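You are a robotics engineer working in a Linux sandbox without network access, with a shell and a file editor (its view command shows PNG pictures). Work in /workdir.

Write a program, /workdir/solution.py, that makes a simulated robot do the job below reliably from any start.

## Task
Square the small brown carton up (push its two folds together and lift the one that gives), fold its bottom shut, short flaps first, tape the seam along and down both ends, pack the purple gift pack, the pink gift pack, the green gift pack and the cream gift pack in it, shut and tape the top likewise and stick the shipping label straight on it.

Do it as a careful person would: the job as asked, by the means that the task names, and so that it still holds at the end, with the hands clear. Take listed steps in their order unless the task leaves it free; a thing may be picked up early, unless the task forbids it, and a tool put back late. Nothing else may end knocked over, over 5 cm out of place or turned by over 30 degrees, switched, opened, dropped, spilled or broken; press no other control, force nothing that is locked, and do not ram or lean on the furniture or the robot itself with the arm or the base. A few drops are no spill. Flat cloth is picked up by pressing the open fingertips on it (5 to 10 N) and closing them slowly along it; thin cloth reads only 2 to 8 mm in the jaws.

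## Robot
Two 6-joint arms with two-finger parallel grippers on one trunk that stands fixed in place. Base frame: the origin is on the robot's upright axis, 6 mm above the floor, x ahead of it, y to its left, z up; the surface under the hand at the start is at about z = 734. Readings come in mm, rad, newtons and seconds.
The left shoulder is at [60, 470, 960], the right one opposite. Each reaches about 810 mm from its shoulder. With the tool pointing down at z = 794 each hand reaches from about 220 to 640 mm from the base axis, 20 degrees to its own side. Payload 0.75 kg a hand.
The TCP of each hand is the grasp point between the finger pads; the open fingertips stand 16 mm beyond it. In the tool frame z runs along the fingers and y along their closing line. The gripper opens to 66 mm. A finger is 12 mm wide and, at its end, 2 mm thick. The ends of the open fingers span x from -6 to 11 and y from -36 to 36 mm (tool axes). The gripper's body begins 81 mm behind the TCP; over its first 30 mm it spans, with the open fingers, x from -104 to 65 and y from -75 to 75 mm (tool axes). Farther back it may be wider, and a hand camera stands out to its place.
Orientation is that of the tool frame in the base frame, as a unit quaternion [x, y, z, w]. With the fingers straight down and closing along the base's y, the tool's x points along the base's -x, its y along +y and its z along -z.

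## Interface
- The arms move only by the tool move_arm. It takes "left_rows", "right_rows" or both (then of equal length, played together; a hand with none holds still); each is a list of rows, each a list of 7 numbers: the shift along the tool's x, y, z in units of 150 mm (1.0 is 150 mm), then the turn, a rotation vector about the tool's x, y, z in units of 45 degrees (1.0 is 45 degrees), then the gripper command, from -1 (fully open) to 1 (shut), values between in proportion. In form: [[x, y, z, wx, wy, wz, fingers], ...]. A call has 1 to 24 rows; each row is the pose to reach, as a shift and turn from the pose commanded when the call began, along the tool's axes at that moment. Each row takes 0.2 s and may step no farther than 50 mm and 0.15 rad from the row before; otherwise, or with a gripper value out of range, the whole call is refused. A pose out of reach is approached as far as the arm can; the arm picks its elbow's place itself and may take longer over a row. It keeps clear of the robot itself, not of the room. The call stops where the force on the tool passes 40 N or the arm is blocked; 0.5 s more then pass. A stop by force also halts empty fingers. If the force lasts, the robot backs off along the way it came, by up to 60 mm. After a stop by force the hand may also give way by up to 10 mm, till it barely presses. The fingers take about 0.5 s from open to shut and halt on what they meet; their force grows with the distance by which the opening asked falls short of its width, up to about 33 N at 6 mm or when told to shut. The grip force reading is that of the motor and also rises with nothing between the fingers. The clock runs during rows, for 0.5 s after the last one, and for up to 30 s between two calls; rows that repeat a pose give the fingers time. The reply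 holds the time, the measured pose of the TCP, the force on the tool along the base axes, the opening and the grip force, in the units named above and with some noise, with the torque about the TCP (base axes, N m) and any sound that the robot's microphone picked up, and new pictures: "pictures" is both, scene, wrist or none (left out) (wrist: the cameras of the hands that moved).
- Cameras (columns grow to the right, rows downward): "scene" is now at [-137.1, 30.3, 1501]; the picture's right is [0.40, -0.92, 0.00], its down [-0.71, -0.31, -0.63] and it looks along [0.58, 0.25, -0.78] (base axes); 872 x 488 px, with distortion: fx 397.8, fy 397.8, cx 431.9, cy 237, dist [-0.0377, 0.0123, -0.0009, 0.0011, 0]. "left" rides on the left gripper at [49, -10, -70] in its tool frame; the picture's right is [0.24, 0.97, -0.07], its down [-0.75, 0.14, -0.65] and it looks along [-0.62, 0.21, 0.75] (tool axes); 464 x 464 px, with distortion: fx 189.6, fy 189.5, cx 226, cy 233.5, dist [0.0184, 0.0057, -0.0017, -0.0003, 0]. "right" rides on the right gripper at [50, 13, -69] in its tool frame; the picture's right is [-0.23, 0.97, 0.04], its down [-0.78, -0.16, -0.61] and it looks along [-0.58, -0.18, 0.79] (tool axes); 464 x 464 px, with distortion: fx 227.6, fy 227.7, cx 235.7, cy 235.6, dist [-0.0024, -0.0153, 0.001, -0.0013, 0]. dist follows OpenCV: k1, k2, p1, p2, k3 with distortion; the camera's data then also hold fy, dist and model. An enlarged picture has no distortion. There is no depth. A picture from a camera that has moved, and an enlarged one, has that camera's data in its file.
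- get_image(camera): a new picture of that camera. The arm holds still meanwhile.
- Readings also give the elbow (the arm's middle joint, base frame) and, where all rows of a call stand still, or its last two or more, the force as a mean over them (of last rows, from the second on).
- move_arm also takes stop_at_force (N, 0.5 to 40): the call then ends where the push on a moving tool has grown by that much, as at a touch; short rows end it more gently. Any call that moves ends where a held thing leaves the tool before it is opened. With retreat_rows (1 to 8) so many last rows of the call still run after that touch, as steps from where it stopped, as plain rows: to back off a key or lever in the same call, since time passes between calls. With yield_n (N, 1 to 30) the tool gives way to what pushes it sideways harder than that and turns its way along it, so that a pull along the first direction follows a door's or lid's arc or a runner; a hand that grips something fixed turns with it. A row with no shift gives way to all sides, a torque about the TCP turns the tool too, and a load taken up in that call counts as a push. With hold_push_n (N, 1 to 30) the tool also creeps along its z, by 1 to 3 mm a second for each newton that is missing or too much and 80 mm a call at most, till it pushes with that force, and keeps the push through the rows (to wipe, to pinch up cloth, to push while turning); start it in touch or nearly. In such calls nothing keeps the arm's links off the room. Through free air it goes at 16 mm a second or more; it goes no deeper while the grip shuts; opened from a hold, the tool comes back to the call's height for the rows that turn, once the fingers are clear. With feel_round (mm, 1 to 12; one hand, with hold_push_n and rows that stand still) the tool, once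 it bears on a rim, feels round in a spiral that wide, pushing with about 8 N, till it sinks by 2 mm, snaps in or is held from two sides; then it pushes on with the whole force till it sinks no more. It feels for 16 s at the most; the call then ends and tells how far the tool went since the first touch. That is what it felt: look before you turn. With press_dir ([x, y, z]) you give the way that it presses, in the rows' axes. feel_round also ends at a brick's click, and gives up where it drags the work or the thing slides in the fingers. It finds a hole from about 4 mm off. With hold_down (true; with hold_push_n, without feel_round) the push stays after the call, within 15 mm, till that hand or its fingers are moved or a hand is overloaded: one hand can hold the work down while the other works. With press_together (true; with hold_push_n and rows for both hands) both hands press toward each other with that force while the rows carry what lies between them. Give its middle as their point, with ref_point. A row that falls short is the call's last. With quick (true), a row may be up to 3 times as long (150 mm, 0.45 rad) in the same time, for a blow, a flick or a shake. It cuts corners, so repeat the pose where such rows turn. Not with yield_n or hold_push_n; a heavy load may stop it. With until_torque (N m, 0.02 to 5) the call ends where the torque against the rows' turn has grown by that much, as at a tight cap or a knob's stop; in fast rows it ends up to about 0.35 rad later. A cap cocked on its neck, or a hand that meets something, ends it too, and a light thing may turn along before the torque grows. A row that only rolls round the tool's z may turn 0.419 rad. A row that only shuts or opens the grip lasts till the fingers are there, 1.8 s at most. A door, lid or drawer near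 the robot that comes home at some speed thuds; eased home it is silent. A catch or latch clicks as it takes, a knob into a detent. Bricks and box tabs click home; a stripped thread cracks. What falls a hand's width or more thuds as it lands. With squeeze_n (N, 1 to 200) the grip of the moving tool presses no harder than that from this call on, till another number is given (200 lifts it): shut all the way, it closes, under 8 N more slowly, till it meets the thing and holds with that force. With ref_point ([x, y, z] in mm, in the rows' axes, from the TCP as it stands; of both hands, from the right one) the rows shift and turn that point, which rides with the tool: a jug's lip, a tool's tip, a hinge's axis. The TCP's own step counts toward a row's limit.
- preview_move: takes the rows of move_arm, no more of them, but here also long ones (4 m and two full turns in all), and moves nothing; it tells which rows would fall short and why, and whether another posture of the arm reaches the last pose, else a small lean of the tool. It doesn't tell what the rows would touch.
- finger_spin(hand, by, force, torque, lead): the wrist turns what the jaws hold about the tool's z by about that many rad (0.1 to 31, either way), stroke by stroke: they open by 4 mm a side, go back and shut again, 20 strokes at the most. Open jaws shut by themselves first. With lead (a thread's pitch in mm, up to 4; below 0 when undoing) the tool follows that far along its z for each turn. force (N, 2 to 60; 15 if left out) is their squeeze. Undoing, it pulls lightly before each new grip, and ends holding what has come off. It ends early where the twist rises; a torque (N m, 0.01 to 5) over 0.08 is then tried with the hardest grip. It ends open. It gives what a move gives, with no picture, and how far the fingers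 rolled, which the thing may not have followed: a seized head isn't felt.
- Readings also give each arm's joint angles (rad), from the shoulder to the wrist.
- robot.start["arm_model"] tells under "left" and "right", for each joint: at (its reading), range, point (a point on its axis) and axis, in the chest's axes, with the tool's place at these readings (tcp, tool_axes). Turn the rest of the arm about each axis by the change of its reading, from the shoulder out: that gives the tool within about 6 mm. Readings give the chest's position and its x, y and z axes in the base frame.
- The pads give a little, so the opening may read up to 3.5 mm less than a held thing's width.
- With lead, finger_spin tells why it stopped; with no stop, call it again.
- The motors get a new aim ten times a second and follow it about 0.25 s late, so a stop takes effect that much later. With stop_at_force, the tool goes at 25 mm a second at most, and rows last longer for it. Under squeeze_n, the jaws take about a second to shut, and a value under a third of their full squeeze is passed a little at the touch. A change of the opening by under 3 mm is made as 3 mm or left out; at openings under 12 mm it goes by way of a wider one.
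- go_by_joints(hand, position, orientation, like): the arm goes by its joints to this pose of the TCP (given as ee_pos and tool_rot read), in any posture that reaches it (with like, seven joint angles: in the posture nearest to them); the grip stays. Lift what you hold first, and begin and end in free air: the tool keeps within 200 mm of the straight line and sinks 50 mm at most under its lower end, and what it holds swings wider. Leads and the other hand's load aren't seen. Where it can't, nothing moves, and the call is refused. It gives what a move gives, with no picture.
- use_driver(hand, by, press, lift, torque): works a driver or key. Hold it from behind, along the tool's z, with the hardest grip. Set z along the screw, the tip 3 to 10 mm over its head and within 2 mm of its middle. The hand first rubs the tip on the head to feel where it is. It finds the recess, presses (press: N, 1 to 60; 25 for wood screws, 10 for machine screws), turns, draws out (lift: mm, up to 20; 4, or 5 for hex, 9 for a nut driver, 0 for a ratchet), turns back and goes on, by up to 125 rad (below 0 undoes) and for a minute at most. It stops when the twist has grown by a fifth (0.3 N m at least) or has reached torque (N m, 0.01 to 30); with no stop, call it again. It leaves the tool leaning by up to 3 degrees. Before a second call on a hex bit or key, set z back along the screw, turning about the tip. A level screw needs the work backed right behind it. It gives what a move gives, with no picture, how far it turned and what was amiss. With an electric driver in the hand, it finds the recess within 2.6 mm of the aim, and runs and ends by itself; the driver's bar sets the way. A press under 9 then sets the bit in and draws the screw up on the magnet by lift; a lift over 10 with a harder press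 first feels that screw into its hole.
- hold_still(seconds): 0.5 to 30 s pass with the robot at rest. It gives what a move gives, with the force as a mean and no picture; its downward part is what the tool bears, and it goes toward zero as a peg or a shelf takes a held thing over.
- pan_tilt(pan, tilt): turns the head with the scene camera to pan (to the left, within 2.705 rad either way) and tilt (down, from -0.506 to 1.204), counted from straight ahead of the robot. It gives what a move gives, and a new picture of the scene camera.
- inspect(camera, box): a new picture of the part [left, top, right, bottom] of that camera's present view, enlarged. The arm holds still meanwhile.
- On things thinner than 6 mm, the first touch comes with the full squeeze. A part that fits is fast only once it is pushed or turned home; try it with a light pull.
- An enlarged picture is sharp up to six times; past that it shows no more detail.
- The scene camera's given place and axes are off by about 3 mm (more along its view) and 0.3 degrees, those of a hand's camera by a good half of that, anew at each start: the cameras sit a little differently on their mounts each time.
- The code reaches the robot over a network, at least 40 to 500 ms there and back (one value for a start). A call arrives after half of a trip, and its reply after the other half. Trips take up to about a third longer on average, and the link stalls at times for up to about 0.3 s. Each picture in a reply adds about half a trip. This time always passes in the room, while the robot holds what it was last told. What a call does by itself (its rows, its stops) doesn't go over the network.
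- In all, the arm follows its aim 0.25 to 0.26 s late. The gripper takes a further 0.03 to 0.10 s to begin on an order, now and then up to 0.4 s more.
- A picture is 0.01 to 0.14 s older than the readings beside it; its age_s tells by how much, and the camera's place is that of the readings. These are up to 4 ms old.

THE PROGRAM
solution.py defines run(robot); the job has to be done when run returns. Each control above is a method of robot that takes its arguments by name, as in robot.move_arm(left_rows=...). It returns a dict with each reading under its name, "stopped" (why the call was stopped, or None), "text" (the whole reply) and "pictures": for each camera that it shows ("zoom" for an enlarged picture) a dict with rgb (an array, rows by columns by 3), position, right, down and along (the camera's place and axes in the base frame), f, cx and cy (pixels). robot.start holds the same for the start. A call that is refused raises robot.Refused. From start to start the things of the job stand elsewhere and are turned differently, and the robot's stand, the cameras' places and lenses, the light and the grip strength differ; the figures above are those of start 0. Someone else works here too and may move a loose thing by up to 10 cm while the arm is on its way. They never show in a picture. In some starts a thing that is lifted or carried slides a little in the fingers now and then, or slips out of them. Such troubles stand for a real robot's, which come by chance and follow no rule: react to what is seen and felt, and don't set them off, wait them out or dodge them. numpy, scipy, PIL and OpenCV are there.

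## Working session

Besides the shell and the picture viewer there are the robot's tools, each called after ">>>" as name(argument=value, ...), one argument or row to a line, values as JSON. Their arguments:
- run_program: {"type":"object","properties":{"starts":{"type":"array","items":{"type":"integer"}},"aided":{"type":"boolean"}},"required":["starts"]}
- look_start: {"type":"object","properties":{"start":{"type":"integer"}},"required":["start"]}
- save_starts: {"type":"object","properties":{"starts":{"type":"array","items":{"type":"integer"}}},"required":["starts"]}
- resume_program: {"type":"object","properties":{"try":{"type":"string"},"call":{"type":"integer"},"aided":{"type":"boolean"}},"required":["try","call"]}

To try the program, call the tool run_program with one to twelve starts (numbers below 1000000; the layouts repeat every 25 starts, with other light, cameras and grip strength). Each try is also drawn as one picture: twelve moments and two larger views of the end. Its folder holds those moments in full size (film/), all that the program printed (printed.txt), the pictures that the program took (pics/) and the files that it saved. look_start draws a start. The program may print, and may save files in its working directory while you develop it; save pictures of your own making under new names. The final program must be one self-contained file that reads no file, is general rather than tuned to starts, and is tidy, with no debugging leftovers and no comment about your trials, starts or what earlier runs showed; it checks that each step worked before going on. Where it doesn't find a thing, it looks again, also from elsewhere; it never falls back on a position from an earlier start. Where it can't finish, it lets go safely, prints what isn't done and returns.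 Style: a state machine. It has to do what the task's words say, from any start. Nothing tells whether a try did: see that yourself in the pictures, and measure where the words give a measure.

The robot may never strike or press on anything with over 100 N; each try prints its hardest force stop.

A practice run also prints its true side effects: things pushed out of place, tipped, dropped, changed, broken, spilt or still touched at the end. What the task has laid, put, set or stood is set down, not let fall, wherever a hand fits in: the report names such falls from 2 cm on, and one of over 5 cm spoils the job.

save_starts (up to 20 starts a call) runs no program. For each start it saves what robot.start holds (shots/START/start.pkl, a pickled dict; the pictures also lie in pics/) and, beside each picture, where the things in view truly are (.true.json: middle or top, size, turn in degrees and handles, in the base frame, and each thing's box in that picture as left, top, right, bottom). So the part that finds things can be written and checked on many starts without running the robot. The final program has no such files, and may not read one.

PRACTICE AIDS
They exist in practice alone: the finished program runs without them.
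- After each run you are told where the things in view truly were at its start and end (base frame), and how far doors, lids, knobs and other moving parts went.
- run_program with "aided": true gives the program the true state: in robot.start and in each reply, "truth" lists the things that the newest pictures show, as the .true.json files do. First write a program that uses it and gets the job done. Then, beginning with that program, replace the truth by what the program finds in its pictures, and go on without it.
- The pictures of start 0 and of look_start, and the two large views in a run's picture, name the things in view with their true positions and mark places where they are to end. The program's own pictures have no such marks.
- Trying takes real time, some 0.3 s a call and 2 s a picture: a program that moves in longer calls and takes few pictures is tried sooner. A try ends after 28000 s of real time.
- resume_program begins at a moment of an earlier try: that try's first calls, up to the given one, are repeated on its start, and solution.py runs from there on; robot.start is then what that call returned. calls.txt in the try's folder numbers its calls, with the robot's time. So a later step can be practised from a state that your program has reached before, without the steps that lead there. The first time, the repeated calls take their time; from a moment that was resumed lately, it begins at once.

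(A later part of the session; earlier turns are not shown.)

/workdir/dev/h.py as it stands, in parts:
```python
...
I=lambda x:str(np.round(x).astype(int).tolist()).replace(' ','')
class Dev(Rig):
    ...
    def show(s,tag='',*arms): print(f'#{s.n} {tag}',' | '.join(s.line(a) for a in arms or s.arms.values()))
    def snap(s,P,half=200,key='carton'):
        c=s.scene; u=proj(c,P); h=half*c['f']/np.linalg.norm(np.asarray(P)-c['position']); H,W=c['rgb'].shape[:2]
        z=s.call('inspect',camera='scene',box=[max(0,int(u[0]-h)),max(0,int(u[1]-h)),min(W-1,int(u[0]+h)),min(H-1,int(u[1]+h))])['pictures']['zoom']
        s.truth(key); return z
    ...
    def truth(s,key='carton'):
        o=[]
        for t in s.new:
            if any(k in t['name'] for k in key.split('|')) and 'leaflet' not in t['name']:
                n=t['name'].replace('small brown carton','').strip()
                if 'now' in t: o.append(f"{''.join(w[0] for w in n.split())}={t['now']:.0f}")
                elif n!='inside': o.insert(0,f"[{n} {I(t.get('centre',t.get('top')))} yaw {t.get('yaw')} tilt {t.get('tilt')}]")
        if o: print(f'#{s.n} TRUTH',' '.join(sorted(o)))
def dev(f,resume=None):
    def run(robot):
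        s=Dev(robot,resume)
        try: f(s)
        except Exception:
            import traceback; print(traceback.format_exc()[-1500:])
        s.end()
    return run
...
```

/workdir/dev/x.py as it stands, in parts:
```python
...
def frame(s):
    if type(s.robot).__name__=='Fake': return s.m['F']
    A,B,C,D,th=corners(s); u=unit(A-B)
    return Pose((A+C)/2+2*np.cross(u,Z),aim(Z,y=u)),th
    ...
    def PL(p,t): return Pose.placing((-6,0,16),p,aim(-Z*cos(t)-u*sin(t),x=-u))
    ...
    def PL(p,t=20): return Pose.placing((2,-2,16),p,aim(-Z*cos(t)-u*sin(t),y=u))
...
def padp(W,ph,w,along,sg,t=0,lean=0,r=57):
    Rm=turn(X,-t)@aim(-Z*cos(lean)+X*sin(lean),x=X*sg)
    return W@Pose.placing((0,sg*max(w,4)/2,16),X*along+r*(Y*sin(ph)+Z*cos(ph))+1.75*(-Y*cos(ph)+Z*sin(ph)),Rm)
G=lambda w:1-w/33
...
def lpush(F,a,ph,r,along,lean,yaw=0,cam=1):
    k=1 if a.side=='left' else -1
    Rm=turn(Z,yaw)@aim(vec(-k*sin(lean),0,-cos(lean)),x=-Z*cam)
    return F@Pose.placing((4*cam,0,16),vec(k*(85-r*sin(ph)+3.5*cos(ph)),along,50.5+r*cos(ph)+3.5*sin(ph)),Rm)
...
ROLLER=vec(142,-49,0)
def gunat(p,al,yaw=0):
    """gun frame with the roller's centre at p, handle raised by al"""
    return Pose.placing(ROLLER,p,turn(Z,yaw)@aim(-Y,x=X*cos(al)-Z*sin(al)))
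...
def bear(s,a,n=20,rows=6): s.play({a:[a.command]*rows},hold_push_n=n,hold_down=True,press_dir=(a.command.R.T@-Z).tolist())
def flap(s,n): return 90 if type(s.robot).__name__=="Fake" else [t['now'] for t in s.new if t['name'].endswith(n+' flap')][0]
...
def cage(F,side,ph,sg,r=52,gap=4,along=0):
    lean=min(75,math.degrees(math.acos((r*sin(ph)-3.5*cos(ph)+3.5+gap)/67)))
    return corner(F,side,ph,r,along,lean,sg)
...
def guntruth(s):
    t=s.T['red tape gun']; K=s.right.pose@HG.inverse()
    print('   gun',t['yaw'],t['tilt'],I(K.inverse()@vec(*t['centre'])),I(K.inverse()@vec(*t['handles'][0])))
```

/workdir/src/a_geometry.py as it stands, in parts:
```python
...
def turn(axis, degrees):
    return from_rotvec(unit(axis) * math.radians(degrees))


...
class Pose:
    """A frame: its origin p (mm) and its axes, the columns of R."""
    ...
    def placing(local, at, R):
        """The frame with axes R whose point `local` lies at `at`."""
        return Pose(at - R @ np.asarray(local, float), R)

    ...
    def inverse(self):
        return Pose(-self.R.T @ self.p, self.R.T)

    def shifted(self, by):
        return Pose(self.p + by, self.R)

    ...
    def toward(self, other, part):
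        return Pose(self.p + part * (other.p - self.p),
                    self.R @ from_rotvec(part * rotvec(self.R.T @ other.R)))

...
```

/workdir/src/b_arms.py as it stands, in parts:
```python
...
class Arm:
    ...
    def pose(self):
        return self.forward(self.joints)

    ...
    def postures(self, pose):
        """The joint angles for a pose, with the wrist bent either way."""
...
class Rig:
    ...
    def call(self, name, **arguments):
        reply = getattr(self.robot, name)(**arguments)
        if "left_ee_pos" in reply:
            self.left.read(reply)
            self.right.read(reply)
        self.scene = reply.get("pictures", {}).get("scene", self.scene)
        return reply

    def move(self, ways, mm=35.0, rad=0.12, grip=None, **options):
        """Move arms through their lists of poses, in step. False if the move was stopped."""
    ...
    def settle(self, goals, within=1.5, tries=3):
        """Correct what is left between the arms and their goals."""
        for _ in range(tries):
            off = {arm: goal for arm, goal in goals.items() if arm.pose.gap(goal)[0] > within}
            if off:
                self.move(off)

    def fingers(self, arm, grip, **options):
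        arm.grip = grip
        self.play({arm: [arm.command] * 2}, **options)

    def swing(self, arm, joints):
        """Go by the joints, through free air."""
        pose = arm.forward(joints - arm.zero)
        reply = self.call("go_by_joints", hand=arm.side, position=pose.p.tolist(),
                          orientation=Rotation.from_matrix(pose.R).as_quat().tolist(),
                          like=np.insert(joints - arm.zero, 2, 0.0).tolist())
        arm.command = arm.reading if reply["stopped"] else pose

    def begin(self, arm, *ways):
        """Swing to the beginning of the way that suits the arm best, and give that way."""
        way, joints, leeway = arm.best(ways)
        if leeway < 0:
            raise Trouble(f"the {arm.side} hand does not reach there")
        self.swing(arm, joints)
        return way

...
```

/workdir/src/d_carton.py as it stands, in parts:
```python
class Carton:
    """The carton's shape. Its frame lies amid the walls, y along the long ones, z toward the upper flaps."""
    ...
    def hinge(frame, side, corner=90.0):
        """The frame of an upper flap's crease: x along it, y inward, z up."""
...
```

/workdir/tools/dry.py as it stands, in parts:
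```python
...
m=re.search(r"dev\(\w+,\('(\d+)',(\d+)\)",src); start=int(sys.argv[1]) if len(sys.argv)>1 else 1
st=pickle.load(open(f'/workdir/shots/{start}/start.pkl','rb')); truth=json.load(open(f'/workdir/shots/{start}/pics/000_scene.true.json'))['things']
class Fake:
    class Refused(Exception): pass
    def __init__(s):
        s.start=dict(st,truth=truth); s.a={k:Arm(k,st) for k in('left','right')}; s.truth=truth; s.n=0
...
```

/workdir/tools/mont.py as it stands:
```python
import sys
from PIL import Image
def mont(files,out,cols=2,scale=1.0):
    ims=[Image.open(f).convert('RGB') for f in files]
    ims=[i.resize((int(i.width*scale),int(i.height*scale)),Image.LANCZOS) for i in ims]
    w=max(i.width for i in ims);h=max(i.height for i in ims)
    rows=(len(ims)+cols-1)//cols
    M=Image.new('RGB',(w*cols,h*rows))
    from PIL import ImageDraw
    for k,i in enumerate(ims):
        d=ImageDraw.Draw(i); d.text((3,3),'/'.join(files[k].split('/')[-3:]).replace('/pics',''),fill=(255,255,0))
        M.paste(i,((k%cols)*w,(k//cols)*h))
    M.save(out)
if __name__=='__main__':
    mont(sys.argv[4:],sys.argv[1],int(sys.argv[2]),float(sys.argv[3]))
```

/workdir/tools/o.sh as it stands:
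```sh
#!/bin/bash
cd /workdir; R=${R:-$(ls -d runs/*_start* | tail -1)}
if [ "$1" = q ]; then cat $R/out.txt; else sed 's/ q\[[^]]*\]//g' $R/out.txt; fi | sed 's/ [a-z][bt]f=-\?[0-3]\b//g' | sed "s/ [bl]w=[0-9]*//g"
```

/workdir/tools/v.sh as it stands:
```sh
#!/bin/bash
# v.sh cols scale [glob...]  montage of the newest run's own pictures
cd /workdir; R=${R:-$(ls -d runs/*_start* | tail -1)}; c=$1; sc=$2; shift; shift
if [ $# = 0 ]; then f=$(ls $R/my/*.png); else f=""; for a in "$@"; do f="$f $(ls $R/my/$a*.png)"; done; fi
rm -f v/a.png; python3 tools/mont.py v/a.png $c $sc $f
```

```bash
cd /workdir && cat >> dev/x.py <<'E'
HG=Pose.placing((2,0,16),(-35,-20,-16),aim(-Z*cos(42)+X*sin(42),y=Y))
def quarter(s,M,yaw=24):
    L,R=s.left,s.right; F,th=frame(s); F1=Pose(M,turn(Z,90+yaw))
    def grip(F,r,k): return padp(Carton.hinge(F,'back',th),0,0,30,k,0,-30,r)
    ways=[[grip(F,130,k),grip(F,50,k),grip(F.toward(F1,.5),52,k),grip(F1,50,k),grip(F1,130,k)] for k in(1,-1)]
    s.move({L:L.pose.shifted(Z*60),R:R.pose.shifted(-Y*200+Z*40)}); w=s.begin(L,*ways); s.move({L:w[1]},grip=G(40),mm=15); s.fingers(L,SHUT); s.show('',L); assert 1<L.width<5
    s.move({L:w[2:4]},mm=12,rad=.08); s.fingers(L,G(40)); s.move({L:[w[4],w[4].shifted(Y*120)]}); s.snap(M); s.m['F']=F1,th
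def longs(s,end='bottom'):
    L,R=s.left,s.right; F,th=frame(s); M=F.p; sides={L:'back',R:'front'}; W={}; V=F.R[:,0]
    for a,k in((L,1),(R,-1)):
        W[a]=s.begin(a,*[[cage(F,sides[a],-10,sg).shifted(V*k*50+Z*15)]+[cage(F,sides[a],p,sg) for p in(-10,0,15,30,45,60,75,90,96)] for sg in(1,-1)])
    s.move({a:W[a][1] for a in W},mm=15,grip=OPEN)
    assert s.move({a:W[a][2:5] for a in W},mm=5); s.show()
    assert s.move({a:W[a][5:] for a in W},mm=5); bear(s,R,12); s.show(); s.snap(M); assert flap(s,'front '+end)>85 and flap(s,'back '+end)>80
    F,th=frame(s); PL=lambda ph,r=66,lean=None:lpush(F,L,ph,r,0,lean or 55,0,-1)
    s.move({L:[W[L][5],W[L][5].shifted(V*90+Z*60)]},mm=20)
    s.begin(L,[PL(30).shifted(V*50+Z*30),PL(30),PL(90)]); s.move({L:PL(38,70)},mm=15)
    s.move({L:[PL(60,70),PL(78,70),PL(84,80,60),PL(86,100,65),PL(93,100,65)]},mm=6); bear(s,L); s.show()
    s.move({R:R.pose.shifted(Z*80-V*120)}); s.snap(M); assert flap(s,'front '+end)>85; s.m['F']=frame(s)
READY=gunat(vec(560,-290,1000),55,10)@HG
def takegun(s):
    R=s.right; s.call('get_image',camera='scene'); t=s.T['red tape gun']; K=Pose(t['centre'],turn(Z,t['yaw'])); s.m['gun']=K; g=K@HG
    w=s.begin(R,[g.shifted(Z*110),g]); s.move({R:g},grip=G(50),mm=15); s.settle({R:g}); s.fingers(R,SHUT); s.show('',R)
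    R.load=4; assert s.move({R:w[0]},mm=20,carrying=True); s.swing(R,R.postures(READY)[0]); s.show('',R); s.snap(R.pose.p,300,'gun|carton'); guntruth(s)
def seam(s):
    F,th=s.m['F']; return F@Pose(Z*52.3,turn(Z,-90))
def gmove(s,pts,**k): S=seam(s); return s.move({s.right:[S@gunat(vec(*p[:3]),p[3])@HG for p in pts]},carrying=True,**k)
def gshow(s,tag=''):
    S=seam(s); K=S.inverse()@s.right.pose@HG.inverse(); r=S.R.T
    print(f'#{s.n} {tag} roller{I(K@ROLLER)} al {math.degrees(math.asin(-K.R[2,0])):.0f} FR{I(r@s.right.force)} e{I(r@(s.right.reading.p-s.right.command.p))} w{s.right.width} FL{I(r@s.left.force)}')
E
cat > solution.py <<'E'
import sys; sys.path.insert(0,'/workdir/dev')
from x import *
def f(s):
    quarter(s,vec(400,-45,872)); longs(s); takegun(s)
run=dev(f,('054',65))
E
python3 tools/dry.py
```

```text
dry ok
```

>>> resume_program(
  try="054_start1",
  call=65,
  aided=true,
)

```text
start 1: the program ran to its end; ended at 158 s after 30 calls; force stops 0; side effects: order carton front bottom is still touched; order gun is still touched; order carton back bottom is still touched; picture: runs/060_start1/film.png
truly, at the start (base frame, mm): small brown carton middle [378.0, 60.0, 737.0], turned -99.0 degrees; purple gift pack middle [364.0, 347.0, 752.0], turned -127.0 degrees; small brown carton inside top [334.0, 67.0, 824.0], turned -99.0 degrees; pink gift pack middle [479.0, 327.0, 752.0], turned -82.0 degrees; green gift pack middle [597.0, 325.0, 752.0], turned -115.0 degrees; cream gift pack middle [710.0, 328.0, 752.0], turned -96.0 degrees; shipping label middle [672.0, -265.0, 811.0], turned -93.0 degrees; small brown carton back wall middle [352.0, -108.0, 747.0], turned to 178.0 degrees (shut 90.0, open 0.0); small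 brown carton back bottom flap middle [260.0, -94.0, 747.0], turned to 0.0 degrees (shut 90.0, open 0.0); small brown carton back top flap middle [445.0, -122.0, 747.0], turned to 0.0 degrees (shut 90.0, open 0.0); small brown carton left wall middle [383.0, 95.0, 744.0], turned to 2.0 degrees (shut 90.0, open 0.0); small brown carton front bottom flap middle [285.0, 74.0, 737.0], turned to 0.0 degrees (shut 90.0, open 0.0); small brown carton front top flap middle [471.0, 46.0, 737.0], turned to 0.0 degrees (shut 90.0, open 0.0); small brown carton left bottom flap middle [294.0, 108.0, 744.0], turned to 0.0 degrees (shut 90.0, open 0.0); small brown carton left top flap middle [472.0, 81.0, 744.0], turned to 0.0 degrees (shut 90.0, open 0.0); red tape gun middle [443.0, -438.0, 765.0], turned 4.0 degrees
truly, at the end (base frame, mm): small brown carton middle [427.0, -117.0, 872.0], turned 24.0 degrees; purple gift pack middle [364.0, 347.0, 752.0], turned -127.0 degrees; pink gift pack middle [479.0, 327.0, 752.0], turned -82.0 degrees; green gift pack middle [597.0, 325.0, 752.0], turned -115.0 degrees; cream gift pack middle [710.0, 328.0, 752.0], turned -96.0 degrees; shipping label middle [672.0, -265.0, 811.0], turned -93.0 degrees; small brown carton front bottom flap middle [409.0, -78.0, 922.0], turned to 90.3 degrees (shut 90.0, open 0.0); small brown carton back bottom flap middle [380.0, 4.0, 922.0], turned to 90.3 degrees (shut 90.0, open 0.0); red tape gun middle [440.0, -438.0, 870.0], turned 5.0 degrees; small brown carton left bottom flap middle [323.0, -70.0, 919.0], turned to 90.3 degrees (shut 90.0, open 0.0); small brown carton right bottom flap middle [466.0, -3.0, 919.0], turned to 90.3 degrees (shut 90.0, open 0.0); small brown carton back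 wall middle [362.0, 44.0, 872.0], turned to 92.3 degrees (shut 90.0, open 0.0); small brown carton left wall middle [283.0, -86.0, 872.0], turned to 87.7 degrees (shut 90.0, open 0.0); small brown carton right wall middle [506.0, 13.0, 872.0], turned to 87.7 degrees (shut 90.0, open 0.0); small brown carton front top flap middle [427.0, -119.0, 778.0], turned to -1.6 degrees (shut 90.0, open 0.0); small brown carton back top flap middle [364.0, 41.0, 778.0], turned to 4.7 degrees (shut 90.0, open 0.0)
truly, parts that move: small brown carton back wall turns from 90 (shut) to 0 (open) degrees: 178 at the start, 88.2 to 178 on the way, 92.3 at the end; small brown carton back bottom flap turns from 90 (shut) to 0 (open) degrees: 0 at the start, -0.5 to 90.3 on the way, 90.3 at the end; small brown carton back top flap turns from 90 (shut) to 0 (open) degrees: 0 at the start, -0.6 to 6 on the way, 4.7 at the end; small brown carton left wall turns from 90 (shut) to 0 (open) degrees: 2 at the start, 2 to 91.8 on the way, 87.7 at the end; small brown carton front bottom flap turns from 90 (shut) to 0 (open) degrees: 0 at the start, 0 to 90.3 on the way, 90.3 at the end; small brown carton front top flap turns from 90 (shut) to 0 (open) degrees: 0 at the start, -3 to 0.9 on the way, -1.6 at the end; small brown carton left bottom flap turns from 90 (shut) to 0 (open) degrees: 0 at the start, 0 to 162.4 on the way, 90.3 at the end; small brown carton left top flap turns from 90 (shut) to 0 (open) degrees: 0 at the start, 0 to 0 on the way, -0 at the end
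```

```bash
cd /workdir && tools/o.sh q | cut -c1-260
```

```text
#69  l p[464,43,981] e[1,0,-26] F[1,-1,0] w2.6 q[39,35,58,25,69,-56]
#74 TRUTH [ [428,-124,872] yaw 24.0 tilt 90] lbf=93 rbf=94 rw=88
#78  l p[361,43,947] e[1,5,-21] F[-2,8,-2] w65.9 q[49,13,119,132,20,-51] | r p[444,-138,944] e[7,-14,-22] F[3,-8,-1] w65.5 q[20,34,84,65,79,-26]
#80  l p[372,21,928] e[3,1,8] F[-2,6,11] w65.9 q[53,23,88,9,41,72] | r p[434,-111,921] e[8,-5,3] F[4,-5,14] w65.9 q[34,31,77,29,69,1]
#81 TRUTH [ [428,-120,872] yaw 24.0 tilt 90] bbf=82 fbf=90 lbf=93 rbf=94 rw=88
#86  l p[400,-45,927] e[4,-3,-4] F[0,0,15] w65.9 q[53,30,99,141,20,31] | r p[431,-106,921] e[5,-1,2] F[6,0,16] w65.9 q[34,31,77,29,68,1]
#88 TRUTH [ [427,-117,872] yaw 24.0 tilt 90] bbf=90 btf=5 fbf=90 lbf=91 rbf=90 rw=88
#93  r p[401,-461,762] e[-3,1,-3] F[-1,1,4] w21.8 q[0,24,150,-5,-37,1]
Traceback (most recent call last):
  File "/workdir/dev/h.py", line 55, in run
    try: f(s)
         ~^^^
  File "solution.py", line 4, in f
    quarter(s,vec(400,-45,872)); longs(s); takegun(s)
                                           ~~~~~~~^^^
  File "/workdir/dev/x.py", line 474, in takegun
    R.load=4; assert s.move({R:w[0]},mm=20,carrying=True); s.swing(R,R.postures(READY)[0]); s.show('',R); s.snap(R.pose.p,300,'gun|carton'); guntruth(s)
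                                                           ~~~~~~~^^^^^^^^^^^^^^^^^^^^^^^^
  File "/workdir/src/b_arms.py", line 206, in swing
    reply = self.call("go_by_joints", hand=arm.side, position=pose.p.tolist(),
  File "/workdir/dev/h.py", line 25, in call
    s.save(); r=Rig.call(s,name,**k); s.n+=1
                ~~~~~~~~^^^^^^^^^^^^
  File "/workdir/src/b_arms.py", line 141, in call
    reply = getattr(self.robot, name)(**arguments)
Refused: it found no way there; nothing moved
```

```bash
cd /workdir && tail -3 runs/060_start1/full.txt | cut -c1-200; cat > solution.py <<'E'
import sys; sys.path.insert(0,'/workdir/dev')
from x import *
def f(s):
    R=s.right; s.call('pan_tilt',pan=-.3,tilt=.8); s.truth('gun'); guntruth(s)
    for d in ((0,-10,140,-10,10,5),(0,-10,105,0,60,0),(3,-5,96,30,64,30),np.degrees(R.postures(READY)[0])):
        try: s.swing(R,np.radians(d)); s.show('ok',R)
        except Exception as e: print(d,e); 
        s.snap(R.pose.p,300,'gun'); guntruth(s)
run=dev(f,('060',94))
E
python3 tools/dry.py
```

```text
#92 t=154.6 move_arm r p[401,-461,762] e[-2,1,-1] F[-4,0,7] w49.6 q[0,24,150,-5,-37,1]
#93 t=155.9 move_arm r p[401,-461,762] e[-3,1,-3] F[-1,1,4] w21.8 q[0,24,150,-5,-37,1]
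#94 t=158.0 move_arm r p[398,-460,868] e[-6,7,102] F[1,-2,-9] w21.8 q[0,-5,150,-23,-7,19]
dry ok
```

>>> resume_program(
  try="060_start1",
  call=94,
  aided=true,
)

```text
start 1: the program ran to its end; ended at 168 s after 9 calls; force stops 0; side effects: order carton front bottom is still touched; order gun is still touched; order carton back bottom is still touched; picture: runs/061_start1/film.png
truly, at the start (base frame, mm): small brown carton middle [378.0, 60.0, 737.0], turned -99.0 degrees; purple gift pack middle [364.0, 347.0, 752.0], turned -127.0 degrees; small brown carton inside top [334.0, 67.0, 824.0], turned -99.0 degrees; pink gift pack middle [479.0, 327.0, 752.0], turned -82.0 degrees; green gift pack middle [597.0, 325.0, 752.0], turned -115.0 degrees; cream gift pack middle [710.0, 328.0, 752.0], turned -96.0 degrees; shipping label middle [672.0, -265.0, 811.0], turned -93.0 degrees; small brown carton back wall middle [352.0, -108.0, 747.0], turned to 178.0 degrees (shut 90.0, open 0.0); small brown carton back bottom flap middle [260.0, -94.0, 747.0], turned to 0.0 degrees (shut 90.0, open 0.0); small brown carton back top flap middle [445.0, -122.0, 747.0], turned to 0.0 degrees (shut 90.0, open 0.0); small brown carton left wall middle [383.0, 95.0, 744.0], turned to 2.0 degrees (shut 90.0, open 0.0); small brown carton front bottom flap middle [285.0, 74.0, 737.0], turned to 0.0 degrees (shut 90.0, open 0.0); small brown carton front top flap middle [471.0, 46.0, 737.0], turned to 0.0 degrees (shut 90.0, open 0.0); small brown carton left bottom flap middle [294.0, 108.0, 744.0], turned to 0.0 degrees (shut 90.0, open 0.0); small brown carton left top flap middle [472.0, 81.0, 744.0], turned to 0.0 degrees (shut 90.0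, open 0.0); red tape gun middle [443.0, -438.0, 765.0], turned 4.0 degrees
truly, at the end (base frame, mm): small brown carton middle [427.0, -117.0, 872.0], turned 24.0 degrees; purple gift pack middle [364.0, 347.0, 752.0], turned -127.0 degrees; small brown carton inside top [392.0, -38.0, 917.0], turned 24.0 degrees; pink gift pack middle [479.0, 327.0, 752.0], turned -82.0 degrees; green gift pack middle [597.0, 325.0, 752.0], turned -115.0 degrees; cream gift pack middle [710.0, 328.0, 752.0], turned -96.0 degrees; shipping label middle [672.0, -265.0, 811.0], turned -93.0 degrees; small brown carton front bottom flap middle [409.0, -78.0, 922.0], turned to 90.3 degrees (shut 90.0, open 0.0); small brown carton back bottom flap middle [380.0, 4.0, 922.0], turned to 90.3 degrees (shut 90.0, open 0.0); red tape gun middle [513.0, -280.0, 1131.0], turned 18.0 degrees; small brown carton left bottom flap middle [323.0, -70.0, 919.0], turned to 90.3 degrees (shut 90.0, open 0.0); small brown carton right bottom flap middle [466.0, -3.0, 919.0], turned to 90.3 degrees (shut 90.0, open 0.0); small brown carton back wall middle [362.0, 44.0, 872.0], turned to 92.3 degrees (shut 90.0, open 0.0); small brown carton left wall middle [283.0, -86.0, 872.0], turned to 87.7 degrees (shut 90.0, open 0.0); small brown carton right wall middle [506.0, 13.0, 872.0], turned to 87.7 degrees (shut 90.0, open 0.0); small brown carton back top flap middle [364.0, 41.0, 778.0], turned to 4.6 degrees (shut 90.0, open 0.0)
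truly, parts that move: small brown carton back wall turns from 90 (shut) to 0 (open) degrees: 178 at the start, 92.2 to 178 on the way, 92.3 at the end; small brown carton back bottom flap turns from 90 (shut) to 0 (open) degrees: 0 at the start, -0.5 to 90.3 on the way, 90.3 at the end; small brown carton back top flap turns from 90 (shut) to 0 (open) degrees: 0 at the start, -0.3 to 6 on the way, 4.6 at the end; small brown carton left wall turns from 90 (shut) to 0 (open) degrees: 2 at the start, 2 to 87.8 on the way, 87.7 at the end; small brown carton front bottom flap turns from 90 (shut) to 0 (open) degrees: 0 at the start, 0 to 90.3 on the way, 90.3 at the end; small brown carton front top flap turns from 90 (shut) to 0 (open) degrees: 0 at the start, -3 to 0.9 on the way, -1.6 at the end; small brown carton left bottom flap turns from 90 (shut) to 0 (open) degrees: 0 at the start, 0 to 96.9 on the way, 90.3 at the end; small brown carton left top flap turns from 90 (shut) to 0 (open) degrees: 0 at the start, 0 to 0 on the way, -0 at the end
```

```bash
cd /workdir && tools/o.sh q | cut -c1-260; tools/v.sh 3 0.55
```

```text
#95 TRUTH [red tape gun [440,-438,870] yaw 5.0 tilt 1]
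   gun 5.0 1 [-1,-1,-2] [-94,-18,-4]
#96 ok r p[416,-477,899] e[-8,-1,-21] F[1,-1,-10] w21.8 q[0,-8,141,-10,10,5]
#97 TRUTH [red tape gun [458,-456,886] yaw 3.0 tilt 9]
   gun 3.0 9 [-1,-1,-11] [-94,-18,-6]
#98 ok r p[449,-471,1036] e[-1,-1,-23] F[1,1,-9] w21.8 q[0,-8,106,0,60,0]
#99 TRUTH [red tape gun [485,-449,1009] yaw 0.0 tilt 25]
   gun 0.0 25 [-1,2,-15] [-94,-16,-7]
#100 ok r p[469,-362,1089] e[-3,-3,-13] F[-7,-1,-7] w21.8 q[3,-4,97,29,65,30]
#101 TRUTH [red tape gun [511,-342,1070] yaw -4.0 tilt 54]
   gun -4.0 54 [-2,1,-18] [-95,-17,-10]
#102 ok r p[477,-302,1156] e[-1,-1,-13] F[-7,1,-8] w21.8 q[2,2,86,53,76,60]
#103 TRUTH [red tape gun [513,-280,1131] yaw 18.0 tilt 93]
   gun 18.0 93 [-2,-1,-19] [-95,-17,-11]
```

View /workdir/v/a.png

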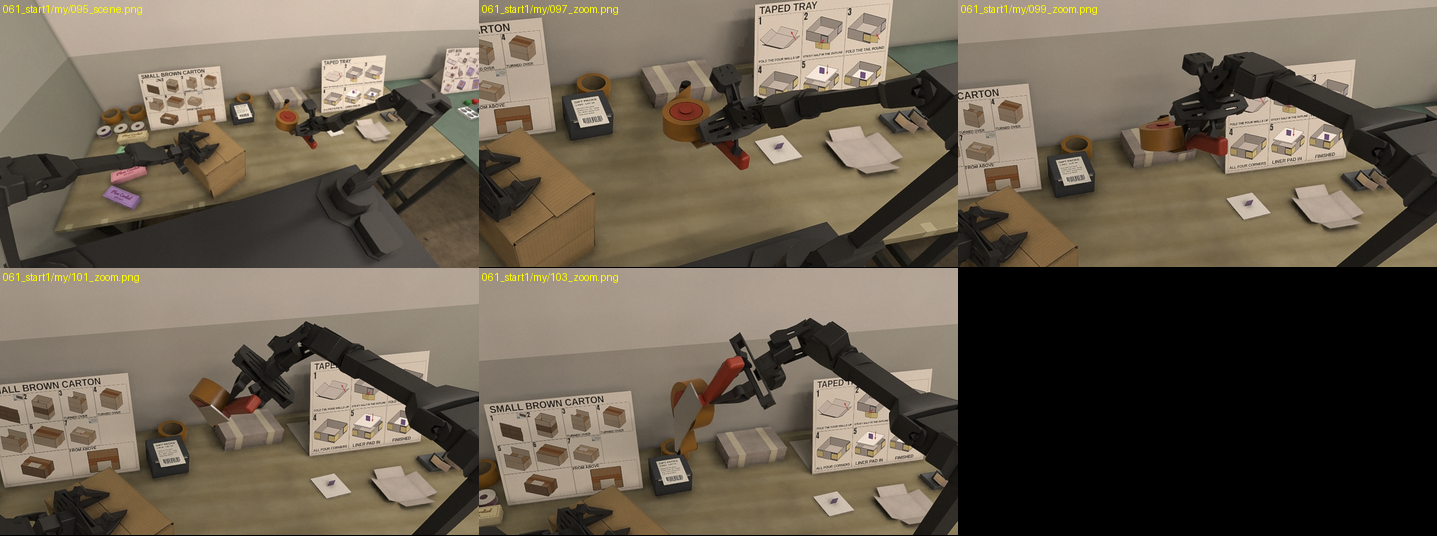

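```bash
cd /workdir && cat >> dev/x.py <<'E'
def gunfix(s):
    t=s.T['red tape gun']; K=s.right.pose@HG.inverse(); c=K.inverse()@vec(*t['centre']); h=K.inverse()@vec(*t['handles'][0])
    if type(s.robot).__name__=='Fake': s.m['H']=HG; return
    ang=math.degrees(math.atan2(h[2]+1-c[2],c[0]-h[0])); s.m['H']=Pose(c,turn(Y,ang)).inverse()@HG; print('   gunfix',I(c),I(h),'%.1f'%ang)
def gmove(s,pts,**k): S=seam(s); return s.move({s.right:[S@gunat(vec(*p[:3]),p[3])@s.m['H'] for p in pts]},carrying=True,**k)
def gshow(s,tag='',pic=True):
    S=seam(s); K=S.inverse()@s.right.pose@s.m['H'].inverse(); r=S.R.T
    print(f'#{s.n} {tag} roller{I(K@ROLLER)} al {math.degrees(math.asin(-K.R[2,0])):.0f} FR{I(r@s.right.force)} e{I(r@(s.right.reading.p-s.right.command.p))} w{s.right.width} FL{I(r@s.left.force)}')
    if pic:
        s.snap((S@K@ROLLER)*.6+S.p*.4,170,'gun|carton'); t=s.T['red tape gun']; K=(S@K).inverse(); print('      gun off',I(K@vec(*t['centre'])),I(K@vec(*t['handles'][0])))
E
cat > solution.py <<'E'
import sys; sys.path.insert(0,'/workdir/dev')
from x import *
def f(s):
    L,R=s.left,s.right; s.call('pan_tilt',pan=-.1,tilt=.75); gunfix(s); F,th=s.m['F']; S=seam(s); print(I(S.p))
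    assert gmove(s,[(170,-120,-30,62),(165,0,-50,62)],mm=15); gshow(s); gunfix(s)
    assert gmove(s,[(150,0,-56,62),(133,0,-56,62)],mm=4); gshow(s)
    assert gmove(s,[(133,0,-30,62),(133,0,0,60),(130,0,8,56),(122,0,10,54)],mm=5); gshow(s)
    assert gmove(s,[(90,0,8,52),(62,0,8,52)],mm=6); gshow(s)
    PL=lambda ph,r,al=0:lpush(F,L,ph,r,al,65,0,-1)
    s.move({L:[PL(84,100),PL(80,38),PL(92,36)]},mm=8); bear(s,L); gshow(s)
    assert gmove(s,[(0,0,8,48),(-60,0,8,45),(-122,0,9,42)],mm=8); gshow(s)
    assert gmove(s,[(-130,0,7,42),(-133,0,0,42),(-133,0,-30,42),(-133,0,-60,42)],mm=5); gshow(s)
run=dev(f,('061',103))
E
python3 tools/dry.py
```

```text
dry ok
```

>>> resume_program(
  try="061_start1",
  call=103,
  aided=true,
)

```text
start 1: the program ran to its end; ended at 206 s after 18 calls; force stops 0; side effects: order carton front bottom is still touched; order gun is still touched; order carton back bottom is still touched; picture: runs/062_start1/film.png
truly, at the start (base frame, mm): small brown carton middle [378.0, 60.0, 737.0], turned -99.0 degrees; purple gift pack middle [364.0, 347.0, 752.0], turned -127.0 degrees; small brown carton inside top [334.0, 67.0, 824.0], turned -99.0 degrees; pink gift pack middle [479.0, 327.0, 752.0], turned -82.0 degrees; green gift pack middle [597.0, 325.0, 752.0], turned -115.0 degrees; cream gift pack middle [710.0, 328.0, 752.0], turned -96.0 degrees; shipping label middle [672.0, -265.0, 811.0], turned -93.0 degrees; small brown carton back wall middle [352.0, -108.0, 747.0], turned to 178.0 degrees (shut 90.0, open 0.0); small brown carton back bottom flap middle [260.0, -94.0, 747.0], turned to 0.0 degrees (shut 90.0, open 0.0); small brown carton back top flap middle [445.0, -122.0, 747.0], turned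 to 0.0 degrees (shut 90.0, open 0.0); small brown carton left wall middle [383.0, 95.0, 744.0], turned to 2.0 degrees (shut 90.0, open 0.0); small brown carton front bottom flap middle [285.0, 74.0, 737.0], turned to 0.0 degrees (shut 90.0, open 0.0); small brown carton front top flap middle [471.0, 46.0, 737.0], turned to 0.0 degrees (shut 90.0, open 0.0); small brown carton left bottom flap middle [294.0, 108.0, 744.0], turned to 0.0 degrees (shut 90.0, open 0.0); small brown carton left top flap middle [472.0, 81.0, 744.0], turned to 0.0 degrees (shut 90.0, open 0.0); red tape gun middle [443.0, -438.0, 765.0], turned 4.0 degrees
truly, at the end (base frame, mm): small brown carton middle [408.0, -73.0, 872.0], turned 23.0 degrees; purple gift pack middle [364.0, 347.0, 752.0], turned -127.0 degrees; small brown carton inside top [373.0, 8.0, 915.0], turned 23.0 degrees; pink gift pack middle [479.0, 327.0, 752.0], turned -82.0 degrees; green gift pack middle [597.0, 325.0, 752.0], turned -115.0 degrees; cream gift pack middle [710.0, 328.0, 752.0], turned -96.0 degrees; shipping label middle [672.0, -265.0, 811.0], turned -93.0 degrees; small brown carton back bottom flap middle [362.0, 50.0, 920.0], turned to 90.3 degrees (shut 90.0, open 0.0); small brown carton front bottom flap middle [391.0, -32.0, 922.0], turned to 90.3 degrees (shut 90.0, open 0.0); small brown carton left bottom flap middle [305.0, -24.0, 917.0], turned to 90.0 degrees (shut 90.0, open 0.0); red tape gun middle [210.0, -112.0, 1032.0], turned 27.0 degrees; small brown carton right bottom flap middle [448.0, 42.0, 917.0], turned to 90.3 degrees (shut 90.0, open 0.0); small brown carton back wall middle [345.0, 89.0, 868.0], turned to 92.3 degrees (shut 90.0, open 0.0); small brown carton left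 wall middle [265.0, -40.0, 870.0], turned to 87.7 degrees (shut 90.0, open 0.0); small brown carton right wall middle [488.0, 57.0, 870.0], turned to 87.7 degrees (shut 90.0, open 0.0); small brown carton back top flap middle [351.0, 76.0, 777.0], turned to 16.7 degrees (shut 90.0, open 0.0)
truly, parts that move: small brown carton back wall turns from 90 (shut) to 0 (open) degrees: 178 at the start, 92.2 to 178 on the way, 92.3 at the end; small brown carton back bottom flap turns from 90 (shut) to 0 (open) degrees: 0 at the start, 0 to 90.3 on the way, 90.3 at the end; small brown carton back top flap turns from 90 (shut) to 0 (open) degrees: 0 at the start, 0 to 17.1 on the way, 16.7 at the end; small brown carton left wall turns from 90 (shut) to 0 (open) degrees: 2 at the start, 2 to 87.8 on the way, 87.7 at the end; small brown carton front bottom flap turns from 90 (shut) to 0 (open) degrees: 0 at the start, 0 to 90.3 on the way, 90.3 at the end; small brown carton front top flap turns from 90 (shut) to 0 (open) degrees: 0 at the start, -1.5 to 0 on the way, -1.5 at the end; small brown carton left bottom flap turns from 90 (shut) to 0 (open) degrees: 0 at the start, 0 to 90.3 on the way, 90 at the end; small brown carton left top flap turns from 90 (shut) to 0 (open) degrees: 0 at the start, 0 to 0 on the way, -0 at the end
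```

```bash
cd /workdir && tools/o.sh | cut -c1-260; tools/v.sh 3 0.6 *zoom
```

```text
   gunfix [-2,-1,-5] [-95,-19,-7] -0.7
[395,-36,924]
#106  roller[164,-1,-57] al 63 FR[-13,-3,-7] e[-1,-2,-20] w21.8 FL[0,1,21]
#107 TRUTH [ [427,-117,872] yaw 24.0 tilt 90] [red tape gun [526,19,1016] yaw 21.0 tilt 89] bbf=90 btf=5 fbf=90 lbf=90 rbf=90 rw=88
      gun off [0,0,3] [-94,-16,2]
   gunfix [-2,-1,-2] [-97,-17,-5] -0.8
#108  roller[140,-5,-54] al 61 FR[16,2,-1] e[9,-5,-39] w22.6 FL[-1,2,24]
#109 TRUTH [ [427,-118,872] yaw 24.0 tilt 90] [red tape gun [501,7,1019] yaw 27.0 tilt 93] bbf=90 fbf=90 lbf=90 rbf=90 rw=88
      gun off [0,1,-1] [-92,-23,1]
#110  roller[124,-1,10] al 54 FR[11,2,-2] e[10,0,-35] w21.8 FL[0,3,22]
#111 TRUTH [ [426,-118,872] yaw 24.0 tilt 90] [red tape gun [468,-2,1076] yaw 27.0 tilt 92] bbf=90 btf=4 fbf=90 lbf=90 rbf=90 rw=88
      gun off [2,-1,-2] [-91,-21,1]
#112  roller[74,-6,14] al 50 FR[15,1,-2] e[13,-5,-25] w22.6 FL[-1,2,23]
#113 TRUTH [ [427,-118,872] yaw 24.0 tilt 90] [red tape gun [416,-29,1077] yaw 29.0 tilt 95] bbf=90 fbf=90 lbf=90 rbf=90 rw=88
      gun off [3,0,-3] [-90,-24,4]
#115  roller[65,0,12] al 51 FR[8,3,-3] e[8,0,-26] w22.6 FL[-2,1,23]
#116 TRUTH [ [408,-73,872] yaw 23.0 tilt 91] [red tape gun [406,-19,1074] yaw 47.0 tilt 105] bbf=90 btf=17 fbf=90 lbf=90 rbf=90 rw=88
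      gun off [4,0,-11] [-84,-24,13]
#118  roller[-116,0,15] al 40 FR[6,2,0] e[4,1,-10] w21.8 FL[-2,1,24]
#119 TRUTH [ [408,-73,872] yaw 23.0 tilt 91] [red tape gun [222,-112,1062] yaw 29.0 tilt 93] bbf=90 btf=17 fbf=90 lbf=90 rbf=90 rw=88
      gun off [7,-3,-2] [-85,-24,6]
#120  roller[-116,10,-18] al 35 FR[-5,2,12] e[0,2,22] w27.0 FL[-1,0,24]
#121 TRUTH [ [408,-73,872] yaw 23.0 tilt 91] [red tape gun [210,-112,1032] yaw 27.0 tilt 78] bbf=90 btf=17 fbf=90 lbf=90 rbf=90 rw=88
      gun off [2,7,0] [-85,-33,4]
```

View /workdir/v/a.png

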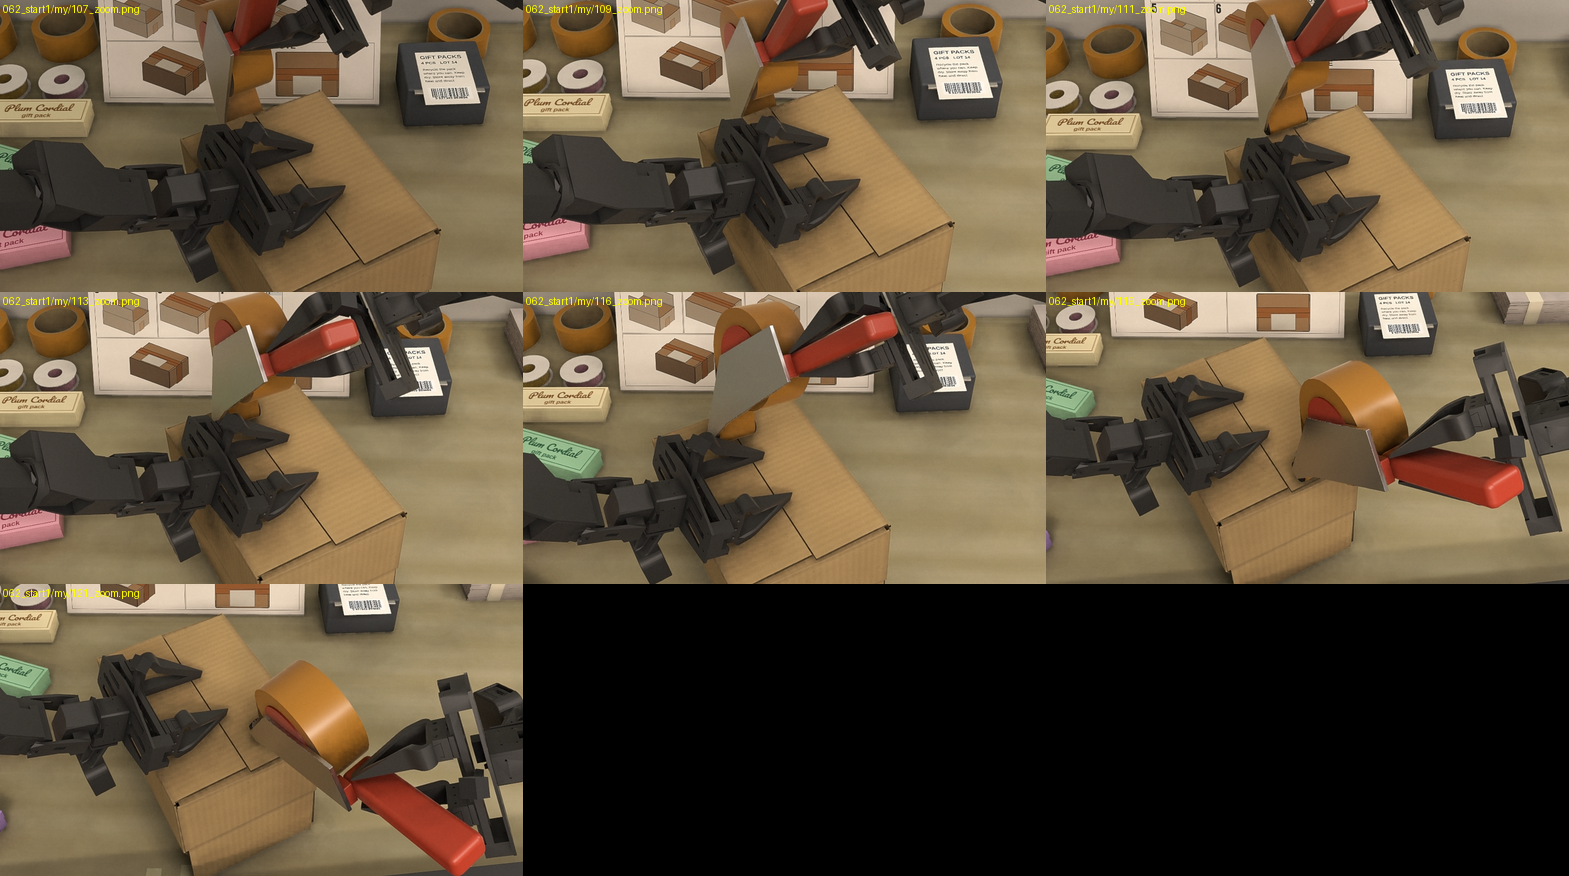

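```bash
cd /workdir && cat runs/046_start1/solution.py; R=runs/046_start1 tools/o.sh | cut -c1-200; ls runs/046_start1/my/*.png runs/043_start1/my/*.png | tr '\n' ' '; cat runs/043_start1/solution.py; R=runs/043_start1 tools/o.sh | cut -c1-200
```

```text
import sys; sys.path.insert(0,'/workdir/dev')
from x import *
def f(s):
    L,R=s.left,s.right
    s.play({L:[L.command]*6},hold_push_n=20,hold_down=True,press_dir=(L.command.R.T@-Z).tolist()); s.show('',L)
    p=vec(540,-130,980); takegun(s,p); gshow(s)
    gmove(s,[(590,31,960,62)],mm=20); gshow(s); s.snap(vec(520,31,926),150,'gun')
    gmove(s,[(590,31,872,62)],mm=10); gshow(s)
    for x in (575,566): gmove(s,[(x,31,872,62)],mm=4); gshow(s,x)
    D=lambda d,n=3:dict(hold_push_n=n,press_dir=(R.command.R.T@d).tolist())
    s.play({R:[R.command]*6},**D(-X)); gshow(s,'push')
    for z in (900,928): gmove(s,[(roller(s)[0],31,z,62)],mm=5,**D(-X)); gshow(s,z)
    s.snap(vec(520,31,926),150,'gun|carton')
    gmove(s,[(558,31,940,58),(548,31,944,54),(535,31,940,50)],mm=4,rad=.04); gshow(s)
    gmove(s,[(495,30,roller(s)[2],45)],mm=5,rad=.04,**D(-Z)); gshow(s)
    s.snap(vec(480,31,926),150,'gun|carton')
    l=L.pose; s.move({L:[l.shifted(Z*8),l.shifted(Z*8+Y*72),l.shifted(Y*72)]},mm=12)
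    s.play({L:[L.command]*8},hold_push_n=20,hold_down=True,press_dir=(L.command.R.T@-Z).tolist()); s.show('',L); s.snap(vec(480,31,926),150,'gun|carton')
    for x in (430,370,310): gmove(s,[(x,27,roller(s)[2],40)],mm=6,rad=.04,**D(-Z)); gshow(s)
    s.snap(vec(380,31,926),150,'gun|carton'); s.pic('left')
    gmove(s,[(296,25,936,40),(288,25,928,40),(287,25,915,40)],mm=4); gshow(s)
    gmove(s,[(roller(s)[0],25,868,40)],mm=4,**D(X)); gshow(s); s.snap(vec(330,31,926),150,'gun|carton')
    for al in (48,56,64): gmove(s,[(*roller(s),al)],mm=4,rad=.03,**D(X)); gshow(s)
    s.snap(vec(330,31,926),150,'gun|carton'); s.pic('right')
run=dev(f,('041',95))
#96  l p[396,18,929] e[4,-3,5] F[-2,1,19] w65.9
#100  r p[409,-460,768] e[1,1,0] F[0,0,2] w21.8
#102  r p[473,-135,1152] e[0,-1,-12] F[1,0,-1] w21.8
#102  roller[537,-131,983] al 60 FR[1,0,-1] e[0,-1,-12] w21.8 FL[-3,2,23]
#103  roller[586,29,950] al 62 FR[-10,-8,-6] e[1,0,-25] w21.8 FL[-3,2,22]
#104 TRUTH [red tape gun [562,36,1101] yaw -2.0 tilt 89]
#105  roller[587,33,866] al 63 FR[1,2,-1] e[1,3,-16] w21.8 FL[-2,3,22]
#106   !! ['stopped in row 5 (right hand): the arm was blocked; the commanded pose is now the measured one']
#106 575 roller[586,22,833] al 63 FR[0,-1,-2] e[0,0,0] w21.8 FL[-2,0,3]
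#107   !! ['stopped in row 9 (right hand): the arm was blocked; the commanded pose is now the measured one']
#107 566 roller[585,20,832] al 63 FR[-5,-3,-1] e[0,0,0] w21.8 FL[-1,0,3]
#108 push roller[586,18,832] al 62 FR[7,2,2] e[-2,-3,-1] w21.8 FL[-1,0,3]
#109   !! ['stopped in row 10 (right hand): the arm was blocked; the commanded pose is now the measured one']
#109 900 roller[581,16,838] al 63 FR[1,-1,-2] e[0,0,0] w21.8 FL[-1,1,4]
#110   !! ['stopped in row 6 (right hand): the arm was blocked; the commanded pose is now the measured one']
#110 928 roller[580,13,834] al 63 FR[3,1,-2] e[0,0,0] w21.8 FL[-2,2,2]
#111 TRUTH [ [424,-60,872] yaw 1.0 tilt 90] [red tape gun [559,23,986] yaw -6.0 tilt 88] bbf=88 fbf=89 ftf=5 lbf=90 rbf=90
#112   !! ['stopped in row 9 (right hand): the arm was blocked; the commanded pose is now the measured one']
#112  roller[581,8,832] al 63 FR[1,1,-3] e[0,0,0] w21.8 FL[-2,2,2]
#114  roller[547,17,860] al 41 FR[21,2,8] e[44,-17,-17] w21.8 FL[-11,1,-2]
#115 TRUTH [ [369,-62,872] yaw 4.0 tilt 90] [red tape gun [469,13,992] yaw 0.0 tilt 97] bbf=89 fbf=90 lbf=90 rbf=90 rw=88
#117  l p[387,75,930] e[4,-5,1] F[-4,7,21] w65.9
#118 TRUTH [ [351,-52,872] yaw 5.0 tilt 90] [red tape gun [446,27,991] yaw 1.0 tilt 95] bbf=90 fbf=90 lbf=90 rbf=90 rw=88
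#119  roller[473,21,877] al 34 FR[16,2,3] e[31,-7,-27] w25.2 FL[-4,2,22]
#120  roller[423,15,873] al 34 FR[20,0,0] e[42,-9,-44] w28.5 FL[-7,2,22]
#121  roller[398,-2,863] al 33 FR[30,-2,2] e[73,-17,-51] w30.0 FL[-6,0,21]
#122 TRUTH [ [294,-55,872] yaw -11.0 tilt 90] [red tape gun [309,3,996] yaw -5.0 tilt 96] bbf=90 btf=8 fbf=77 lbf=90
#124   !! ['heard: rip, rip']
#125  roller[313,32,894] al 34 FR[3,-1,8] e[15,0,-43] w27.4 FL[-8,3,22]
#126   !! ['heard: rip', 'stopped in row 5 (right hand): the arm was blocked; the commanded pose is now the measured one']
#126  roller[350,39,877] al 27 FR[1,0,0] e[0,0,0] w28.9 FL[0,-2,2]
#127 TRUTH [ [298,-53,872] yaw -11.0 tilt 90] [red tape gun [250,28,998] yaw 0.0 tilt 94] bbf=90 btf=10 fbf=90 lbf=90 rbf=90 rw=88
#128  roller[376,50,911] al 45 FR[-5,-5,2] e[17,1,-3] w25.9 FL[2,4,3]
#129  roller[401,57,938] al 54 FR[-6,-6,3] e[18,-2,8] w22.6 FL[3,1,2]
#130  roller[421,60,946] al 66 FR[-7,-7,-1] e[23,-2,-6] w21.8 FL[3,1,2]
#131 TRUTH [ [298,-58,875] yaw -11.0 tilt 91] [red tape gun [406,51,1092] yaw -20.0 tilt 83] bbf=90 btf=6 fbf=90 lbf=90 rbf=90 rw=88
runs/043_start1/my/097_scene.png runs/043_start1/my/112_zoom.png runs/043_start1/my/116_zoom.png runs/043_start1/my/118_zoom.png runs/043_start1/my/120_zoom.png runs/043_start1/my/121_right.png runs/046_start1/my/097_scene.png runs/046_start1/my/104_zoom.png runs/046_start1/my/111_zoom.png runs/046_start1/my/115_zoom.png runs/046_start1/my/118_zoom.png runs/046_start1/my/122_zoom.png runs/046_start1/my/123_left.png runs/046_start1/my/127_zoom.png runs/046_start1/my/131_zoom.png runs/046_start1/my/132_right.png import sys; sys.path.insert(0,'/workdir/dev')
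from x import *
def f(s):
    L,R=s.left,s.right
    s.play({L:[L.command.shifted(-Z*4)]})
    p=vec(560,-130,980); takegun(s,p); gshow(s)
    gmove(s,[(590,31,975,62)]); gshow(s)
    gmove(s,[(590,31,868,62)],mm=15); gshow(s)
    for x in (570,563,558,553): gmove(s,[(x,31,868,62)],mm=4); gshow(s,x)
    s.snap(vec(520,31,926),150,'gun|carton')
    for z in (885,905,925): gmove(s,[(555,31,z,62)],mm=5); gshow(s,z)
    s.snap(vec(520,31,926),150,'gun|carton')
    gmove(s,[(555,31,935,58),(548,31,936,52),(530,31,934,45)],mm=4,rad=.04); gshow(s)
    s.snap(vec(520,31,926),150,'gun|carton')
    gmove(s,[(490,30,934,38)],mm=5,rad=.04); gshow(s)
    s.snap(vec(520,31,926),150,'gun|carton'); s.pic('right')
run=dev(f,('041',95))
#103  r p[410,-459,773] e[-10,0,-14] F[0,2,0] w21.8
#105  r p[498,-136,1131] e[-1,-2,-15] F[-5,-2,-4] w21.8
#105  roller[556,-133,961] al 62 FR[-5,-2,-4] e[-1,-2,-15] w21.8 FL[0,1,9]
#106  roller[582,27,946] al 65 FR[-10,-8,-7] e[1,-1,-21] w21.8 FL[0,0,11]
#107  roller[587,24,837] al 64 FR[5,3,-1] e[2,-1,-21] w21.8 FL[0,0,10]
#108 570 roller[579,15,833] al 63 FR[17,8,-6] e[16,-7,-49] w21.8 FL[-1,0,10]
#109 563 roller[568,22,843] al 62 FR[16,7,-6] e[17,-7,-47] w21.8 FL[-2,0,11]
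#110 558 roller[557,27,848] al 63 FR[13,6,-4] e[16,-6,-46] w21.8 FL[-1,0,12]
#111 553 roller[555,27,848] al 62 FR[15,6,-5] e[17,-5,-46] w21.8 FL[-1,-1,10]
#112 TRUTH [ [408,-58,872] yaw 4.0 tilt 90] [red tape gun [530,37,998] yaw 9.0 tilt 93] bbf=89 fbf=90 lbf=90 rbf=90 rw=91
#113 885 roller[548,31,864] al 63 FR[4,1,-8] e[11,-1,-55] w21.8 FL[-2,0,10]
#114 905 roller[549,27,882] al 64 FR[1,1,-8] e[4,5,-55] w21.8 FL[-1,0,10]
#115 925 roller[552,25,905] al 64 FR[1,2,-8] e[7,5,-55] w21.8 FL[1,-1,10]
#116 TRUTH [ [408,-58,872] yaw 4.0 tilt 90] [red tape gun [531,37,1055] yaw 8.0 tilt 93] bbf=89 fbf=90 lbf=90 rbf=90 rw=91
#117  roller[538,21,911] al 45 FR[12,7,-4] e[11,-1,-35] w21.8 FL[-2,0,11]
#118 TRUTH [ [408,-58,872] yaw 4.0 tilt 90] [red tape gun [469,33,1045] yaw 5.0 tilt 92] bbf=89 fbf=90 lbf=90 rbf=90 rw=91
#119   !! ['heard: rip, rip']
#119  roller[506,15,921] al 37 FR[10,5,-2] e[17,-5,-26] w22.6 FL[-6,1,10]
#120 TRUTH [ [390,-60,872] yaw 4.0 tilt 90] [red tape gun [421,27,1047] yaw 4.0 tilt 91] bbf=89 fbf=90 lbf=90 rbf=90 rw=90
```

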